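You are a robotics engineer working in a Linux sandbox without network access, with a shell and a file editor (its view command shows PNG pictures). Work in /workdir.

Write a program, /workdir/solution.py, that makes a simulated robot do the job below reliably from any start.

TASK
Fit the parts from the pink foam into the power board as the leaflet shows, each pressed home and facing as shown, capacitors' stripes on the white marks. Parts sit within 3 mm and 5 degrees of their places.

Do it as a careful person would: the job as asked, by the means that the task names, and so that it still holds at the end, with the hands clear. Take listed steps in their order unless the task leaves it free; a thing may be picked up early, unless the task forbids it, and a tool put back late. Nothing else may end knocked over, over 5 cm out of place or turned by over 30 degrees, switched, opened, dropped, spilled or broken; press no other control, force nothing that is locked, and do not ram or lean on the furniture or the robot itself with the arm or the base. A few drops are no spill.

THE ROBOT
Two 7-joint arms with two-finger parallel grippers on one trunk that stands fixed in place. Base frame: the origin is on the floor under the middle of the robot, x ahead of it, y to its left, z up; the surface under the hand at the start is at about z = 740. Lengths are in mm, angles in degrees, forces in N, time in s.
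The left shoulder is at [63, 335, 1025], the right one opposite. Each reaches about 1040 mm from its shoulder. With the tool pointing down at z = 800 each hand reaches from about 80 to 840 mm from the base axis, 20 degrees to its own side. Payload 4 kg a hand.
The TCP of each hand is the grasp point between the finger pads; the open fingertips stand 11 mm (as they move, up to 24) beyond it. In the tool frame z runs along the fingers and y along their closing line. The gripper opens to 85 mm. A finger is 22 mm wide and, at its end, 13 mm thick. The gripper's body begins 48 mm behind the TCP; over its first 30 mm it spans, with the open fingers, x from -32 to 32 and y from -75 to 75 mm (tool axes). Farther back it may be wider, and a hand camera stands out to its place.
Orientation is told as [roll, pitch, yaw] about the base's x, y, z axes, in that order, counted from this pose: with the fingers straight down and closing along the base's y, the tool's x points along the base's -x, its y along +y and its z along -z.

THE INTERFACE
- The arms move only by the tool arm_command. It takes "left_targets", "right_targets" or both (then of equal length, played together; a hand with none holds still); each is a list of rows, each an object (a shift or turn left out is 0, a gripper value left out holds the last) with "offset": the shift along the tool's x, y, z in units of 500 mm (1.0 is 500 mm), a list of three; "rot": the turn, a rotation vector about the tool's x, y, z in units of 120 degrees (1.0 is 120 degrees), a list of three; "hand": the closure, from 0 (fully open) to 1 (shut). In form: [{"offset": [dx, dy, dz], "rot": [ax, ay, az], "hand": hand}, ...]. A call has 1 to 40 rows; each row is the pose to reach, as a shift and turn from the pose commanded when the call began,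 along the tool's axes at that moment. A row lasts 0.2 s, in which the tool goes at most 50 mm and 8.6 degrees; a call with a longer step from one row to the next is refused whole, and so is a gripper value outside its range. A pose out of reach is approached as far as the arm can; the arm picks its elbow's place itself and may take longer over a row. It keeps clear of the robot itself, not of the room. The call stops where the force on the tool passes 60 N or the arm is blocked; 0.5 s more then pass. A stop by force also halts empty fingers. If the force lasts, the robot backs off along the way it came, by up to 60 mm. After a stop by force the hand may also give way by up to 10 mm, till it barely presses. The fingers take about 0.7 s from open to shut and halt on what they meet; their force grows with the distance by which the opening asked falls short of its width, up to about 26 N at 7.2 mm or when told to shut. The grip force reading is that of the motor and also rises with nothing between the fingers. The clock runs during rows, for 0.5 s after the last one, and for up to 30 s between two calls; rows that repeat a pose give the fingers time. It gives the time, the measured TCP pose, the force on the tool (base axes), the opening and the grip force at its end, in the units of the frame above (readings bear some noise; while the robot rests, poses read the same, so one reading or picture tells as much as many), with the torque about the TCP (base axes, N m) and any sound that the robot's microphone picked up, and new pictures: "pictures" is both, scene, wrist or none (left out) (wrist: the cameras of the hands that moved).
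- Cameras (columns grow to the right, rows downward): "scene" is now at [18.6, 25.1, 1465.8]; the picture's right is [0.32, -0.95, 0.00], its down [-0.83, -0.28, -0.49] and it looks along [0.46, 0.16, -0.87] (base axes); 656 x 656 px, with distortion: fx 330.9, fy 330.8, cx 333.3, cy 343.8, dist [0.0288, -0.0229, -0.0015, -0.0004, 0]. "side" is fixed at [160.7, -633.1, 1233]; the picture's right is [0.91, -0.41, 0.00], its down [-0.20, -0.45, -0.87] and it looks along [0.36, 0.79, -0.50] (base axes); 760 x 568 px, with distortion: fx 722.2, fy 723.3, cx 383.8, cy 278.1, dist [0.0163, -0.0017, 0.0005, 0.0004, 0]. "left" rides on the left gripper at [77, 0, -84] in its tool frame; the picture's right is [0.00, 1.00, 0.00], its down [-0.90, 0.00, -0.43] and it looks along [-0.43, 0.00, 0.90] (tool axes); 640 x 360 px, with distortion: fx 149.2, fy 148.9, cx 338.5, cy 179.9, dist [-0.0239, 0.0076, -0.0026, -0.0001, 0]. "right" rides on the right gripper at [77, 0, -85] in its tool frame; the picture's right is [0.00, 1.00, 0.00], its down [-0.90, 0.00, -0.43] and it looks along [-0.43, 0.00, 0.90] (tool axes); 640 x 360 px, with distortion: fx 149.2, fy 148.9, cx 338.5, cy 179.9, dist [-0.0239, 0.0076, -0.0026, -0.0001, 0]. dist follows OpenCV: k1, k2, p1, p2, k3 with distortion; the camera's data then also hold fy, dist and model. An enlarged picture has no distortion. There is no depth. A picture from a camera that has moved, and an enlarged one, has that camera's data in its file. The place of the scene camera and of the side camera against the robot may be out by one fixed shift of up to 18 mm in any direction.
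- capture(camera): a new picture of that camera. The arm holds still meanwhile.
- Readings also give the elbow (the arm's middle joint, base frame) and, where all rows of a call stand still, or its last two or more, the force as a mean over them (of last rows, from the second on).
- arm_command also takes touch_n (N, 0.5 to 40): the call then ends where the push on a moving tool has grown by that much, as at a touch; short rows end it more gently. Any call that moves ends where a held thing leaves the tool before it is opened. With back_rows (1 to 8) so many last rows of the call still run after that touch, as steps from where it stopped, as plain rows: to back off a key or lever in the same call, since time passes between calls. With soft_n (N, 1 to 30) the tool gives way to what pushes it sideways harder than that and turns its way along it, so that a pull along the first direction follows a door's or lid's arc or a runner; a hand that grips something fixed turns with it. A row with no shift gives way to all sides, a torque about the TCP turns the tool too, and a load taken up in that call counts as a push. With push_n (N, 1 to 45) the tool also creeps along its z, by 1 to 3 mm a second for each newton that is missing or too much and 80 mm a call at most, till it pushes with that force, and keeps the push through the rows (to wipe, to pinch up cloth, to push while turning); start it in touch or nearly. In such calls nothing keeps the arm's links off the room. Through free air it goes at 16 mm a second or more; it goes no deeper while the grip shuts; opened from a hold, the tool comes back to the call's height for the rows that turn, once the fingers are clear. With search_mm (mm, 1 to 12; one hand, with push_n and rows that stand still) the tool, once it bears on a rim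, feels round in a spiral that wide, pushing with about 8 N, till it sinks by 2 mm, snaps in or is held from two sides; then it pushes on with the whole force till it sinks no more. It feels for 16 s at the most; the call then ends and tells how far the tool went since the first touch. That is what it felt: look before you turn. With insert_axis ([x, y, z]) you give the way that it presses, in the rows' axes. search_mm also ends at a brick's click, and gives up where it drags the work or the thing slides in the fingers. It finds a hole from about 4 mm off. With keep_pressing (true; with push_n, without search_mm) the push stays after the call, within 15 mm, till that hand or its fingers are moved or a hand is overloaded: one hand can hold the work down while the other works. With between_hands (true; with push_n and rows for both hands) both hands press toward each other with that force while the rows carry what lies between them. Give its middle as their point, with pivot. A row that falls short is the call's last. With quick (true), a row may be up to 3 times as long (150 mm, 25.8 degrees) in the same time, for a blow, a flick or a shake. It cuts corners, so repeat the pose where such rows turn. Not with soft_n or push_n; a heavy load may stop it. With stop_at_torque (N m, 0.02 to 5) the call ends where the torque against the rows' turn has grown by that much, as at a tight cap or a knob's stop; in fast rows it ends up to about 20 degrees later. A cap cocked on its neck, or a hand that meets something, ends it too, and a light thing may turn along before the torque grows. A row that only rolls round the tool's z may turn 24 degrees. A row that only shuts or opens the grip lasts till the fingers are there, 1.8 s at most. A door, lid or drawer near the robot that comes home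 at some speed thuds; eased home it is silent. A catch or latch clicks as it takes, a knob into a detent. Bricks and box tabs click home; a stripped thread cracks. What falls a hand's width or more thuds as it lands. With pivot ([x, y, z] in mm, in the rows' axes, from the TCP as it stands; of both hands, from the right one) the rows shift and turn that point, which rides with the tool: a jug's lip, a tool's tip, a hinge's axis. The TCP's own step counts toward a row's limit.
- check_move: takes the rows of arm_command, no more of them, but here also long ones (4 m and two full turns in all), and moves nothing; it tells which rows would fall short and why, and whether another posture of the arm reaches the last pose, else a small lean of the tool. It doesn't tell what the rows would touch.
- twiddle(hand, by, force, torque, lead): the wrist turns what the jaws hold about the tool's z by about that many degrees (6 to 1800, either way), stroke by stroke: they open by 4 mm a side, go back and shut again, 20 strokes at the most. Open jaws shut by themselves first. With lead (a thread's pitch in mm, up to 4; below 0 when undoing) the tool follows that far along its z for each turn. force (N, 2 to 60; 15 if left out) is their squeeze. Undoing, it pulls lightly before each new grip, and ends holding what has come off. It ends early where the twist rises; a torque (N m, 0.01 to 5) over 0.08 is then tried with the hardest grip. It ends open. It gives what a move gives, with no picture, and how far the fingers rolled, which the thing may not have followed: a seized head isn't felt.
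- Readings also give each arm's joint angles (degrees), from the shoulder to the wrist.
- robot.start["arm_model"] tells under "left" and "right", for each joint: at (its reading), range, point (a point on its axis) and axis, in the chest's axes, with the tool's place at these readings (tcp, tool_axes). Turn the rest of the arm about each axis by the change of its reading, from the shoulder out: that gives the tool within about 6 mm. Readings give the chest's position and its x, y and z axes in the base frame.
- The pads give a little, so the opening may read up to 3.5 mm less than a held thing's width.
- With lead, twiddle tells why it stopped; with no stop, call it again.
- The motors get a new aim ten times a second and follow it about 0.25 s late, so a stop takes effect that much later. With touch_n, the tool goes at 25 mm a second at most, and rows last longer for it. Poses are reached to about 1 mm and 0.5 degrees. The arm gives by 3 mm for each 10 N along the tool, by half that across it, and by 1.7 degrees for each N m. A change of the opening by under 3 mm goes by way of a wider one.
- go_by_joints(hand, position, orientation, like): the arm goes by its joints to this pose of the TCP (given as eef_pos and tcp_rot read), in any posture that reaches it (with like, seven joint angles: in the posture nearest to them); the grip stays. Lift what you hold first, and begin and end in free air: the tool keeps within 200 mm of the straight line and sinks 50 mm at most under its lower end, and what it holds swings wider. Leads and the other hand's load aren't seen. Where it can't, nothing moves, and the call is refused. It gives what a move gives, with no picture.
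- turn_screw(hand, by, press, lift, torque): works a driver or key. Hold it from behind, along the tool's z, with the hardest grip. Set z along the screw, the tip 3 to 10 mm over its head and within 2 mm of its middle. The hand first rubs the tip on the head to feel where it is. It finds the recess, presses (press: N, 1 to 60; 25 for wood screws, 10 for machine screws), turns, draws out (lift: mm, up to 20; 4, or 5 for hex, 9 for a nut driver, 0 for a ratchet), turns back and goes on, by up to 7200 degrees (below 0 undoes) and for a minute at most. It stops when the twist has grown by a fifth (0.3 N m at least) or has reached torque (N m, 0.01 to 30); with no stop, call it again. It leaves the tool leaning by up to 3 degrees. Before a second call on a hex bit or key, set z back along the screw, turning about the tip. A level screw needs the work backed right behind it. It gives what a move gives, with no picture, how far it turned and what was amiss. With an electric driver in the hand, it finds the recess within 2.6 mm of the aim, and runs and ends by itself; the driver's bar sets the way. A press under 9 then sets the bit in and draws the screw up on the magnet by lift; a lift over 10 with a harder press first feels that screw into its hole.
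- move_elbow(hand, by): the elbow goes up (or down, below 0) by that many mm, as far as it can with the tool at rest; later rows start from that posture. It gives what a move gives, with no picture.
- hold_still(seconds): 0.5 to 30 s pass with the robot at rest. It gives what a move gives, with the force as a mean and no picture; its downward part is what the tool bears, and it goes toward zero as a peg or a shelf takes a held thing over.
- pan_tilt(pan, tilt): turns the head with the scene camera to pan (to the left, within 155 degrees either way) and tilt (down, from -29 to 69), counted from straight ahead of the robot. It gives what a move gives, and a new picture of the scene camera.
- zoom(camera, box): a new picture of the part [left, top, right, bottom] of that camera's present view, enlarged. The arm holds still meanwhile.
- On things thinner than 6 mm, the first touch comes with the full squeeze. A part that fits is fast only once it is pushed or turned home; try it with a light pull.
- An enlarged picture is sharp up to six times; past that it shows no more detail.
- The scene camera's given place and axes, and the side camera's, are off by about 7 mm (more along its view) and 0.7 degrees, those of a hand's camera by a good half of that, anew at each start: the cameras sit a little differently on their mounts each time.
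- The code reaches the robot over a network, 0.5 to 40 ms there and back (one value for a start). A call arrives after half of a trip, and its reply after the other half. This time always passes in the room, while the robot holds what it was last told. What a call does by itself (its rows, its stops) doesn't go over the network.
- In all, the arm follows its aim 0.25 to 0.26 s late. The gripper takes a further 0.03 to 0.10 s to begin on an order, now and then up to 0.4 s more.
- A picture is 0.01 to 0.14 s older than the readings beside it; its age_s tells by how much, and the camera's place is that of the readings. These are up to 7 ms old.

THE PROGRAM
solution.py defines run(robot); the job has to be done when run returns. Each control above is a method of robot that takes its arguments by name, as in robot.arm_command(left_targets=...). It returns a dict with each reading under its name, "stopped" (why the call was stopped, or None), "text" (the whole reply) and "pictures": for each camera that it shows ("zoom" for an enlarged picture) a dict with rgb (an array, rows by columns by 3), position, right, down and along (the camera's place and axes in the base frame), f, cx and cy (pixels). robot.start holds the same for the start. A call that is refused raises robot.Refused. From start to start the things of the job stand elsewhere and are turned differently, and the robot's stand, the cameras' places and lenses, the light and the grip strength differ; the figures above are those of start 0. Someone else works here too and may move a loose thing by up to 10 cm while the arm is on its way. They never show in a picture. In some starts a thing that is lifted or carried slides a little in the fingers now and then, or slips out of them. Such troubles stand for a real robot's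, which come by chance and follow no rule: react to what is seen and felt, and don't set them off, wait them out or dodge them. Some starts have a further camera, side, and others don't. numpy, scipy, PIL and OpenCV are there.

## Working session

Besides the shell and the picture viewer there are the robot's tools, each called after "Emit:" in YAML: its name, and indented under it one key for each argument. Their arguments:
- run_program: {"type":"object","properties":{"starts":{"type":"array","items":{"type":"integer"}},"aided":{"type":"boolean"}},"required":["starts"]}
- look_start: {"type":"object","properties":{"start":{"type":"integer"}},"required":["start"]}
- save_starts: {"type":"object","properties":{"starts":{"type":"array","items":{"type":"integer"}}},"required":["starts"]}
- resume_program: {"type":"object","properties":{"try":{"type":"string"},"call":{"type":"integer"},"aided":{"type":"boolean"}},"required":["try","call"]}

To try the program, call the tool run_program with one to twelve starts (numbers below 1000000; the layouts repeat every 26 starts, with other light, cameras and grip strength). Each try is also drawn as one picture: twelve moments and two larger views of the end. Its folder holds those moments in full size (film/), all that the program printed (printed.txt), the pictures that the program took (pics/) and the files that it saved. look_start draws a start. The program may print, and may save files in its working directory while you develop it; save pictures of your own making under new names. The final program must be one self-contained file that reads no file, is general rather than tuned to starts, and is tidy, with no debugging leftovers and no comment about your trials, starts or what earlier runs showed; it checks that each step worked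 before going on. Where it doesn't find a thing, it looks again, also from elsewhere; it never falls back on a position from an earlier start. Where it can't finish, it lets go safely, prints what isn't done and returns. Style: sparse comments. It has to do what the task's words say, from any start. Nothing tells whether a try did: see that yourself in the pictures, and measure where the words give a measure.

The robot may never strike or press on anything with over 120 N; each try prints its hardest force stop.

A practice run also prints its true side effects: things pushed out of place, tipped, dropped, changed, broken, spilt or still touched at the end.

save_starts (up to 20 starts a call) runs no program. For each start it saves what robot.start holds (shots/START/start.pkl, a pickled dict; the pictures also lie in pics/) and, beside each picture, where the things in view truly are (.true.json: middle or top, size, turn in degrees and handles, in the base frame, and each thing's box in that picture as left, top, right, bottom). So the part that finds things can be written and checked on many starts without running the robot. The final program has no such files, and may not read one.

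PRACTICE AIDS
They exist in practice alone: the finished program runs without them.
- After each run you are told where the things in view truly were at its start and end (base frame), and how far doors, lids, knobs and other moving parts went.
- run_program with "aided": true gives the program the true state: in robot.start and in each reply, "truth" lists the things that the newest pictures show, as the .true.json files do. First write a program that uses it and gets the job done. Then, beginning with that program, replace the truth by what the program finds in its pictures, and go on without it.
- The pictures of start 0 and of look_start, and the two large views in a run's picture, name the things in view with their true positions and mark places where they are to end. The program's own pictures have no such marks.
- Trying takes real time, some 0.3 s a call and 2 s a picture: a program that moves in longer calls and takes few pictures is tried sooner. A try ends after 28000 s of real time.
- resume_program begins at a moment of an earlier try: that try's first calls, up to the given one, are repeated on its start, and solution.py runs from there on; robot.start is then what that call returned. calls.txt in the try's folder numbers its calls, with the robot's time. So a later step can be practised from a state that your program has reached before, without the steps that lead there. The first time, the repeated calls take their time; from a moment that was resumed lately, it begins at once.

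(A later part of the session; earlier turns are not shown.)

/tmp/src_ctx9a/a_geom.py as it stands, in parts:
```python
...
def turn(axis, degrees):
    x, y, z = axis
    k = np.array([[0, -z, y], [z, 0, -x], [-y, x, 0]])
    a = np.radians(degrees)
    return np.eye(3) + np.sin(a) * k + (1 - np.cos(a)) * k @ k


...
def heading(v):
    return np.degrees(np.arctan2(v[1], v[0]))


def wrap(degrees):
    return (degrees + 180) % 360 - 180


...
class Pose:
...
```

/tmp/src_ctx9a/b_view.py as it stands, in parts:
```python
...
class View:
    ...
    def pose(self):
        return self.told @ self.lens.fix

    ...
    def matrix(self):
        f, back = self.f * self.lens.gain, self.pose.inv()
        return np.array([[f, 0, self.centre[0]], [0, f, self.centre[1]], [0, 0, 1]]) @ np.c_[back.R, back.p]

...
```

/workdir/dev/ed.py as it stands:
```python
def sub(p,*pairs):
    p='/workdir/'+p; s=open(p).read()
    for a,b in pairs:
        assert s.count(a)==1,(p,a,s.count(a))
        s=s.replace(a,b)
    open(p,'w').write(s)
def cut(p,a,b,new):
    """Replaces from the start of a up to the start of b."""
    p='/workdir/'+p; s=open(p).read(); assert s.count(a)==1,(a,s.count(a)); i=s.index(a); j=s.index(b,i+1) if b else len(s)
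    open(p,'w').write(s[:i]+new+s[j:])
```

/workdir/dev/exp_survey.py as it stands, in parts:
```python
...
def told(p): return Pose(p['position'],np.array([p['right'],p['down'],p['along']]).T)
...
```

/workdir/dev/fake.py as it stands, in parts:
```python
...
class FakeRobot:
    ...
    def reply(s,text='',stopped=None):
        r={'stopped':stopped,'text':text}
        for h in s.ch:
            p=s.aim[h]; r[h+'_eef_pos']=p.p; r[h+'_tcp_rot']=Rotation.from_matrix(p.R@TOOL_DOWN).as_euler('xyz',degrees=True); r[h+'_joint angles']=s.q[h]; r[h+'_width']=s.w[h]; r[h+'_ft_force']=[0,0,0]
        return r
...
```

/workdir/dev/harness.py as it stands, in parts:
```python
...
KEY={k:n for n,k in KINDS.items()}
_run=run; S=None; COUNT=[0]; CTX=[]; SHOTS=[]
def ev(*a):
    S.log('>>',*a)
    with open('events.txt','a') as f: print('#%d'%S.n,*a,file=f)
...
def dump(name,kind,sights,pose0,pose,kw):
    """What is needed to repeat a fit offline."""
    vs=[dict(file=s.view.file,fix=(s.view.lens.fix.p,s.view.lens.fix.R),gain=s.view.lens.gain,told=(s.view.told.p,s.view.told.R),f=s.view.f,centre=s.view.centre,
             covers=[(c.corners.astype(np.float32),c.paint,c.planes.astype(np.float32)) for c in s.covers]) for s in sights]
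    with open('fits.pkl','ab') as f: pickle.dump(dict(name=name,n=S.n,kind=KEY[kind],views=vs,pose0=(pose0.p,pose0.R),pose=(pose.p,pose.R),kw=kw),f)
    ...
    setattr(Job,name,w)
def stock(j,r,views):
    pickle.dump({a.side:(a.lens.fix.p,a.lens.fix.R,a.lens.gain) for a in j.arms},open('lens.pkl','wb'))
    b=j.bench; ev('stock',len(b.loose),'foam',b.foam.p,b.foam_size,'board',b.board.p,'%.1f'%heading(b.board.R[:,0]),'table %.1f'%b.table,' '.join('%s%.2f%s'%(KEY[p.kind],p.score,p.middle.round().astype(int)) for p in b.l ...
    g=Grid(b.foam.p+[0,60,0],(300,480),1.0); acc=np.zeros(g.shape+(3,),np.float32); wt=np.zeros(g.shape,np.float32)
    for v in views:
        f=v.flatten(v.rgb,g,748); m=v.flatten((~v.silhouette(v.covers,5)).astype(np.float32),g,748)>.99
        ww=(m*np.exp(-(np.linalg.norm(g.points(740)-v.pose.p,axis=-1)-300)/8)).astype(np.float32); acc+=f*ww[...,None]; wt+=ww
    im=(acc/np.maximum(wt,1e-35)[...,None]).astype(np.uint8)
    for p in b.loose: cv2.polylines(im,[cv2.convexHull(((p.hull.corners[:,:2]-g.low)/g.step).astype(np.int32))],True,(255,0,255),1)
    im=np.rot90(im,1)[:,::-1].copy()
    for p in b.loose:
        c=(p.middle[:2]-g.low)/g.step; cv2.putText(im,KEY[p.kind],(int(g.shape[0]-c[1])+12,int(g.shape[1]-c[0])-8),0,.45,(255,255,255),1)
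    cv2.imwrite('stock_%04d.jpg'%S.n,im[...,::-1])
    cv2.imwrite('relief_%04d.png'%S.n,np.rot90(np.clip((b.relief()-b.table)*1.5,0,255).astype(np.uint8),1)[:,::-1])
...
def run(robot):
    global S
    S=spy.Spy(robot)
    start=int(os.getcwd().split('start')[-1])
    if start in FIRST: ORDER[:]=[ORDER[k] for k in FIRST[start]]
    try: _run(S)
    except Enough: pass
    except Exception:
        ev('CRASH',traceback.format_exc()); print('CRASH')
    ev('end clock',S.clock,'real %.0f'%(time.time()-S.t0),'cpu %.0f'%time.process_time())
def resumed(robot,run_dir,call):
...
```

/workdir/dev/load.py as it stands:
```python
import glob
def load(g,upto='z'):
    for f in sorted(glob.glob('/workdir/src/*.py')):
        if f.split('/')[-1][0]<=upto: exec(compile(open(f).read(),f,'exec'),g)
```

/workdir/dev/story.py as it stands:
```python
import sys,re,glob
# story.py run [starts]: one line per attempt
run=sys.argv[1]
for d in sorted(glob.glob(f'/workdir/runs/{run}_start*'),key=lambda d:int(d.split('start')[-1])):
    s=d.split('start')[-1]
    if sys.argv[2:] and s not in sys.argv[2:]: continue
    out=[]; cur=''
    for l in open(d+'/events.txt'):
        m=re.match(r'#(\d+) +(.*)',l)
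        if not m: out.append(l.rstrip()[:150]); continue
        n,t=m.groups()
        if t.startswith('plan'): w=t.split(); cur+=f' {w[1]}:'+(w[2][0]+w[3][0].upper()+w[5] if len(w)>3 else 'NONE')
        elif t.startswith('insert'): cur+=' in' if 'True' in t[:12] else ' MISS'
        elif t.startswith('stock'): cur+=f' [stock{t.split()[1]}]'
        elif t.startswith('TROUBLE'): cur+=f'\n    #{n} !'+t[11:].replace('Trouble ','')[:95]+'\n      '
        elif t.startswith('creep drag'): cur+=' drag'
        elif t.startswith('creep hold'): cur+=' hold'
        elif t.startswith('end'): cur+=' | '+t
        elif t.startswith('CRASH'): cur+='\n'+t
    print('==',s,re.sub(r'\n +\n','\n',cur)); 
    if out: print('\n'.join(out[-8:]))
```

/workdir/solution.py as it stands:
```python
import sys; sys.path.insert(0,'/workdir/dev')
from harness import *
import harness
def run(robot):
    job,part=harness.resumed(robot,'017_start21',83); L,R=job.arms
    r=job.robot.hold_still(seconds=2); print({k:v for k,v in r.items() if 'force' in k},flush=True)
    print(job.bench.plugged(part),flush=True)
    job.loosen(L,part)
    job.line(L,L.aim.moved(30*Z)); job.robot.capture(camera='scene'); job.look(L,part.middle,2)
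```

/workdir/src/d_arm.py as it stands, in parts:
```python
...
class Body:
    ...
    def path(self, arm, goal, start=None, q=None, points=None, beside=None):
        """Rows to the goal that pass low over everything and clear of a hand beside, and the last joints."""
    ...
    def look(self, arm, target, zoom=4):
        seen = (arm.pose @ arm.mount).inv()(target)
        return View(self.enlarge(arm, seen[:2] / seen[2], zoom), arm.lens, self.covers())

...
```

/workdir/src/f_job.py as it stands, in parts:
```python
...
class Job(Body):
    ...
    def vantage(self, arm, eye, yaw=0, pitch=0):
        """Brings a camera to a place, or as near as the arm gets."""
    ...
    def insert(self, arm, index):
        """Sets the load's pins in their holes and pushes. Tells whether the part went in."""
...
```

```bash
cd /workdir/dev; cat sv; echo ----; cat t50.py | head -50; echo ----; cat data2.py data.py off.py; echo ----; cat exp_survey.py | head -30
```

```text
cd /workdir/dev; (OMP_NUM_THREADS=1 python3 t10.py 1 2 9 10 13 15 > /tmp/a.txt 2>&1 &  OMP_NUM_THREADS=1 python3 t10.py 16 19 20 21 22 24 > /tmp/b.txt 2>&1; wait); cat /tmp/a.txt /tmp/b.txt | grep -v "rect" | awk -F, '/foam/{n=split($0,w," "); printf "%s t=%s", w[1], w[n-1]; next} {e=""; for(i=1;i<=NF;i++) if($i ~ / e[0-9]/) e=e" ERR"$i; print substr($1,1,6), $(NF-3),$(NF-2),$(NF-1),$NF, e}'
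----
from replay import *
def why(job,giver,index):
    self=job
    taker, kind, hold = self.other(giver), giver.load.kind, giver.hold
    apart = angle(hold.R[:, 2], -Z); C=collections.Counter()
    for (lean, centre), share in itertools.product(self.stations(), (0.5, 0.35, 0.65)):
        R = lean @ turn(X, taker.sign * share * apart) @ upright(centre, taker.sign * 90).R
        give = Pose(centre - R @ hold(kind.middle), R)
        for side in (1, -1):
            take, width = taking(kind, give @ hold, give.R[:, 1], side)
            rise = self.clearance(centre, [give(self.outline(giver)), take(hand_points(width + 10))]) * Z
            ready = take.moved(rise).along(-HOVER * Z)
            rows, q = self.path(taker, ready, points=hand_points(60), beside=give.moved(rise))
            if not rows: C['no taker path',side]+=1
            elif taker.chain.room(q)<=12: C['taker room',side]+=1
            elif not self.can_stand(giver, give.moved(rise)): C['giver',side]+=1
            elif not self.seat_poses(taker, index, take.inv() @ give @ hold, width + 6, ready, q): C['seat',side]+=1
            else: C['ok',side]+=1
    print(dict(C))
for run,n in [('016_start1',226),('016_start15',75),('016_start21',454),('016_start19',781)]:
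    job,part,index=state(run,n); g=job.plan(part,index); print(run,n,KEY[part.kind],g.role,g.arm.side,'slot',job.bench.slot(index).p,'foam',job.bench.foam.p)
    job.pick(g); print(' q',job.left.q.round(),job.right.q.round(),g.arm.hold.p); why(job,g.arm,index)
----
from data import *
def rpose(r,s): return Pose(r[s+'_eef_pos'],Rotation.from_euler('xyz',r[s+'_tcp_rot'],degrees=True).as_matrix()@TOOL_DOWN)
def cviews(d,tag,L):
    R=recs(d); last=None; st={}
    for r in R:
        if r.get('left_eef_pos') is not None: last=r
        st[r['n']]=last
    V=views(d,tag,L)
    for v in V:
        r=st[v.rec['n']]; v.covers=[s.placed(rpose(r,h)) for h in('left','right') for s in hand_solids(r[h+'_width'])]
    return V
def sviews(d,L):
    V=cviews(d,'survey',L); P=pics(d,'survey'); out=[]
    for k in range(0,len(V),4):
        v=View(stitch(P[k:k+4]),V[k].lens,V[k].covers); v.cam=V[k].cam; out.append(v)
    return out
def mosaic(V,g,z):
    acc=np.zeros(g.shape+(3,)); w=np.zeros(g.shape)
    for v in V:
        f=v.flatten(v.rgb.astype(np.float32),g,z); m=v.flatten((~v.silhouette(v.covers,5)).astype(np.float32),g,z)>.99
        ww=m*np.exp(-np.linalg.norm(g.points(740)-v.pose.p,axis=-1)/8); acc+=f*ww[...,None]; w+=ww
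    return (acc/np.maximum(w,1e-99)[...,None]).astype(np.uint8)
def up(im): return np.rot90(im,1)[:,::-1].copy()
KEY={k:n for n,k in KINDS.items()}
def bench(s):
    d,T,L,F,O=setup(s); V=sviews(d,L); C=cviews(d,'calright',L); D=cviews(d,'calleft',L)
    foam,size=find_face(V,pinkish,F[2]); board,bs=find_face(V,orange,O[2])
    b=Bench(); b.foam,b.foam_size=foam,size; b.set_board(board); b.place_board(D,180); b.bs=bs; b.rect=board
    return b,V,T
import sys; sys.path.insert(0,'/workdir/dev')
from off import *
import load, time
load.load(globals())
def truth(d):
    T=pickle.load(open(f'/workdir/runs/{d}/start.pkl','rb'))['truth']
    return T['things'] if isinstance(T,dict) else T
def views(d,tag,lenses):
    out=[]
    for p in pics(d,tag):
        v=View(p,lenses[p['cam']]); v.rec=p['rec']; v.cam=p['cam']; out.append(v)
    return out
S12=[1,2,9,10,13,15,16,19,20,21,22,24]
def setup(s,run='012'):
    d=f'{run}_start{s}'; T=truth(d)
    F=np.array([t for t in T if 'rect' in t['name']][0]['centre'])*[1,1,0]+[-15,-20,753]
    O=np.array([t for t in T if 'board' in t['name']][0]['centre'])*[1,1,0]+[0,0,769]
    L={'left':Lens(),'right':Lens()}
    try: X_=pickle.load(open(f'/tmp/lens{run}_{s}.pkl','rb'))
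    except Exception:
        X_={}
        for c,C,g in(('right',F,pinkish),('left',O,printed_board)):
            z=calibrate(views(d,'cal'+c,L)+[v for v in views(d,'survey',L) if v.cam==c],C,g); X_[c]=(L[c].fix.p,L[c].fix.R,L[c].gain,z)
        pickle.dump(X_,open(f'/tmp/lens{run}_{s}.pkl','wb'))
    for c in L: L[c].fix=Pose(*X_[c][:2]); L[c].gain=X_[c][2]
    F[2]=X_['right'][3]; O[2]=X_['left'][3]
    return d,T,L,F,O
NAMES={('mains connector',14):'AC',('output connector',22):'DC',('film capacitor',24):'C4',('mains capacitor',22):'CX',('rectifier',26):'BD',('relay',20):'RY',('electrolytic capacitor',16):'C2',('electrolytic capacitor',13):'C3',('line choke',26):'LF',('standby transformer',23):'T2'}
def key(t): return NAMES.get((t['name'],int(t['size'][0])))
def overlay(view,kind,pose,reach=None,size=250,extra=(),centre=None):
    reach=reach or kind.radius*1.15
    w=Window(view.pose.p,pose(kind.middle) if centre is None else centre,reach,reach/(size//2)*0.9999); 
    im=cv2.warpPerspective(view.rgb,view.matrix[:,:3]@w.to_ray,(w.size,)*2,flags=cv2.INTER_CUBIC|cv2.WARP_INVERSE_MAP)
    near,owner,normal=w.draw([s.placed(pose) for s in kind.solids]+list(extra))
    e=np.zeros(near.shape,bool)
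    for a,b in((np.s_[1:],np.s_[:-1]),(np.s_[:,1:],np.s_[:,:-1])):
        e[a]|=(owner[a]!=owner[b])|((owner[a]>=0)&((normal[a]*normal[b]).sum(-1)<0.8))
    im[e]=(im[e]*0.4+np.array([255,0,255])*0.6).astype(np.uint8)
    return im
def text(im,t,y=12): cv2.putText(im,t,(2,y),0,0.42,(0,0,0),3); cv2.putText(im,t,(2,y),0,0.42,(255,255,255),1); return im
import pickle, glob, cv2, numpy as np, sys
sys.path.insert(0,'/workdir/dev')
np.set_printoptions(precision=2,suppress=True,linewidth=160)
def recs(d):
    out=[]
    with open(f'/workdir/runs/{d}/recs.pkl','rb') as f:
        while True:
            try: out.append(pickle.load(f))
            except EOFError: break
    return out
def pics(d,tag=None,load=True):
    out=[]; R=recs(d); files={}
    for c in ('zoom','left','right','scene'):
        n=sum(c in r['pics'] for r in R)
        fs=sorted(glob.glob(f'/workdir/runs/{d}/pics/*_{c}.png'),key=lambda f:int(f.split('/')[-1].split('_')[0]))
        files[c]=fs[len(fs)-n:]
    for r in R:
        for c,p in r['pics'].items():
            if c not in files: continue
            f=files[c].pop(0)
            if tag and r['tag']!=tag: continue
            p=dict(p); p['file']=f; p['rec']=r; p['cam']=r['kw'].get('camera',c)
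            if load: p['rgb']=cv2.imread(f)[...,::-1].copy()
            out.append(p)
    return out
def mont(name,ims,cols,rgb=True):
    h=max(i.shape[0] for i in ims); w=max(i.shape[1] for i in ims); rows=-(-len(ims)//cols)
    M=np.zeros((rows*h,cols*w,3),np.uint8)
    for k,i in enumerate(ims):
        if i.ndim==2: i=np.dstack([i]*3)
        M[k//cols*h:k//cols*h+i.shape[0],k%cols*w:k%cols*w+i.shape[1]]=i
    cv2.imwrite(f'/workdir/pics/{name}.png',M[...,::-1] if rgb else M)
----
import sys; sys.path.insert(0,'/workdir/dev')
import load, spy; load.load(globals(),'d')
def told(p): return Pose(p['position'],np.array([p['right'],p['down'],p['along']]).T)
def run(robot):
    robot=spy.Spy(robot); b=Body(robot); A,B=b.right,b.left
    mount={a:a.pose.inv()@told(robot.start['pictures'][a.side]) for a in b.arms}
    def zoom(arm,P,z,sq=False):
        k=robot.start['pictures'][arm.side]; H,W=k['rgb'].shape[:2]
        q=(arm.pose@mount[arm]).inv()(P); u,v=k['cx']+k['f']*q[0]/q[2],k['cy']+k['f']*q[1]/q[2]; w,h=W/z/2,H/z/2
        if sq: h=w
        u=np.clip(u,w,W-w); v=np.clip(v,h,H-h)
        r=robot.zoom(camera=arm.side,box=[int(u-w),int(v-h),int(u+w),int(v+h)]); robot.log(r['pictures']['zoom']['rgb'].shape,r['pictures']['zoom']['f'])
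    def eye(arm,e,yaw,pitch=0):
        to=unit((arm.chain.shoulder-e)*[1,1,0])
        for pull in range(0,300,20):
            t=upright([0,0,0],yaw,pitch); t.p=e+pull*to-t.R@mount[arm].p
            if arm.chain.posture(t) is None: continue
            rows,q=arm.route([t])
            robot.log('pull',pull,rows is None)
            if rows is None: b.jump(arm,t,arm.chain.posture(t))
            else: b.play({arm:rows},rest=1)
            return True
        robot.log('cannot',e,yaw,pitch)
    T=robot.start['truth']
    if isinstance(T,dict): T=T['things']
    F=np.array([t for t in T if 'rect' in t['name']][0]['centre'])*[1,1,0]+[-15,-20,740]
    O=np.array([t for t in T if 'board' in t['name']][0]['centre'])*[1,1,0]+[0,0,769]
    def survey(arm,dx,dy):
        robot.tag='survey'
        eye(arm,F+[dx,dy,300],0)
```

```bash
cd /workdir/dev; mkdir -p /workdir/data; cat > /tmp/e4.py <<'E'
from ed import *
sub('dev/harness.py',
("def stock(j,r,views):\n","""def stock(j,r,views):
    JOB[:]=[j]; b=j.bench
    if not b.fitted and not os.path.exists('survey.pkl'):
        pickle.dump(dict(foam=(b.foam.p,b.foam.R),size=b.foam_size,board=(b.board.p,b.board.R),table=b.table,truth=S.start.get('truth'),parts=[(KEY[p.kind],p.pose.p,p.pose.R,p.score) for p in b.loose],
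          views=[dict(png=cv2.imencode('.png',v.rgb)[1],fix=(v.lens.fix.p,v.lens.fix.R),gain=v.lens.gain,told=(v.told.p,v.told.R),f=v.f,centre=v.centre,covers=[(c.corners,c.paint,c.planes) for c in v.covers]) for v in views]),open('survey.pkl','wb'))
"""),
("CTX=[]; SHOTS=[]","CTX=[]; JOB=[]"),
("    ev('end clock'","    try: verdict(JOB[0])\n    except Exception: ev('no verdict',traceback.format_exc()[-200:])\n    ev('end clock'"),
("def run(robot):\n","""NAMES={('mains connector',14):'AC',('output connector',22):'DC',('film capacitor',24):'C4',('mains capacitor',22):'CX',('rectifier',26):'BD',('relay',20):'RY',('electrolytic capacitor',16):'C2',('electrolytic capacitor',13):'C3',('line choke',26):'LF',('standby transformer',23):'T2'}
def verdict(j):
    b=j.bench; S.tag='verdict'
    if not b.fitted: return
    if S.start.get('truth'):
        S.capture(camera='scene'); T=S.truth; B=[t for t in T if 'board' in t['name']][0]; board=Pose([*B['centre'][:2],770],turn(Z,B['yaw'])); bad=[]; n=0
        if board.R[:,0]@b.board.R[:,0]<0: board=board@Pose(R=turn(Z,180))
        for t in T:
            k=NAMES.get((t['name'],int(t['size'][0])))
            if not k: continue
            d=min((board.inv()(t['centre'])-p-(0,0,(KINDS[k].height-PIN)/2) for kk,p in SLOTS if kk is KINDS[k]),key=np.linalg.norm); a=wrap(t['yaw']-heading(board.R[:,0])); a=a if KINDS[k].faces else wrap(2*a)/2
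            if np.linalg.norm(d[:2])>2.2 or abs(d[2])>1.3 or abs(a)>3: bad.append(f'{k}{d}{a:.0f}')
            else: n+=1
        ev('VERDICT',n,'good of',n+len(bad),'fitted',len(b.fitted),*bad[:4])
    j.vantage(j.left,b.board.p+260*Z-40*X); v=j.look(j.left,b.board.p,3.2)
    H=v.matrix@np.c_[np.r_[b.board.R[:,0]/2.5,0],np.r_[-b.board.R[:,1]/2.5,0],np.r_[b.board((-140,105,15)),1]]
    cv2.imwrite('end.jpg',cv2.warpPerspective(v.rgb,H,(700,525),flags=cv2.INTER_CUBIC|cv2.WARP_INVERSE_MAP)[...,::-1])
def run(robot):
"""))
sub('dev/story.py',("        elif t.startswith('end'): cur+=' | '+t","        elif t.startswith(('end','VERDICT','no verdict')): cur+=' | '+t\n        elif t.startswith('pull') and float(t.split()[2])>.45 and not cur.endswith('~'): cur+='~'"))
E
./py /tmp/e4.py; cat > /workdir/dev/stub.py <<'E'
import sys; sys.path.insert(0,'/workdir/dev')
import harness
harness.SECONDS=3600; harness.TROUBLES=12
run=harness.run
E
cp stub.py ../solution.py; ./fk 9 21
```

```text
1 == 9
1 Traceback (most recent call last):
1   File "/workdir/dev/fake.py", line 97, in <module>
1     try: job.work()
1          ~~~~~~~~^^
1   File "/workdir/src/f_job.py", line 603, in work
1     self.finish_step(indices)
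1     ~~~~~~~~~~~~~~~~^^^^^^^^^
1   File "/workdir/src/f_job.py", line 586, in finish_step
1     self.fit(left[self.troubles // 4 % len(left)])
1     ~~~~~~~~^^^^^^^^^^^^^^^^^^^^^^^^^^^^^^^^^^^^^^
1   File "/workdir/src/f_job.py", line 550, in fit
1     arm = self.fetch(index)
1   File "/workdir/src/f_job.py", line 531, in fetch
1     self.pick(grasp)
1     ~~~~~~~~~^^^^^^^
1   File "/workdir/src/f_job.py", line 249, in pick
1     self.loosen(arm, part)
1     ~~~~~~~~~~~^^^^^^^^^^^
1   File "/workdir/src/f_job.py", line 263, in loosen
1     if self.pull(arm, part) < SLACK:
1        ~~~~~~~~~^^^^^^^^^^^
1   File "/workdir/src/f_job.py", line 256, in pull
1     return -self.note(self.robot.hold_still(seconds=2))[arm.side + '_mean force'][2] - part.kind.weight
1             ~~~~~~~~~~~~~~~~~~~~~~~~~~~~~~~~~~~~~~~~~~~^^^^^^^^^^^^^^^^^^^^^^^^^^
1 KeyError: 'right_mean force'
1    0 t 91 cpu 2 arms gap 519 AC:NONE C2:mR4 C2:mR4
1 == 21
1 Traceback (most recent call last):
1   File "/workdir/dev/fake.py", line 97, in <module>
1     try: job.work()
1          ~~~~~~~~^^
1   File "/workdir/src/f_job.py", line 603, in work
1     self.finish_step(indices)
1     ~~~~~~~~~~~~~~~~^^^^^^^^^
1   File "/workdir/src/f_job.py", line 586, in finish_step
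1     self.fit(left[self.troubles // 4 % len(left)])
1     ~~~~~~~~^^^^^^^^^^^^^^^^^^^^^^^^^^^^^^^^^^^^^^
1   File "/workdir/src/f_job.py", line 550, in fit
1     arm = self.fetch(index)
1   File "/workdir/src/f_job.py", line 531, in fetch
1     self.pick(grasp)
1     ~~~~~~~~~^^^^^^^
1   File "/workdir/src/f_job.py", line 249, in pick
1     self.loosen(arm, part)
1     ~~~~~~~~~~~^^^^^^^^^^^
1   File "/workdir/src/f_job.py", line 263, in loosen
1     if self.pull(arm, part) < SLACK:
1        ~~~~~~~~~^^^^^^^^^^^
1   File "/workdir/src/f_job.py", line 256, in pull
1     return -self.note(self.robot.hold_still(seconds=2))[arm.side + '_mean force'][2] - part.kind.weight
1             ~~~~~~~~~~~~~~~~~~~~~~~~~~~~~~~~~~~~~~~~~~~^^^^^^^^^^^^^^^^^^^^^^^^^^
1 KeyError: 'right_mean force'
1    0 t 76 cpu 1 arms gap 462
```

```bash
cd /workdir/dev; sed -i "s/r\[h+'_ft_force'\]=\[0,0,0\]/r[h+'_ft_force']=r[h+'_mean force']=[0,0,0]/" fake.py; ./fk 9 21
```

```text
1 == 9
1    19 t 1373 cpu 29 arms gap 228 AC:NONE C2:mR4 C2:mR4 AC:gR4 C4:mR3 CX:fL2 CX:mR4 RY:mR6 C3:mL7 C2:mR3 C2:mL3 LF:fL2 HOLD1/0.4s T2:fL1 T1:mR4 T1:fL0 HOLD1/0.3s C1:gR3
1 == 21
1    19 t 1399 cpu 36 arms gap 155 DC:gL3 C4:mL4 BD:fL0 HOLD1/0.8s RY:mL3 C3:mL4 C2:fL2 C2:mL6 LF:fL4 HOLD1/2.7s T1:mR3 HOLD1/4.9s T1:fL0 HOLD1/1.0s
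```

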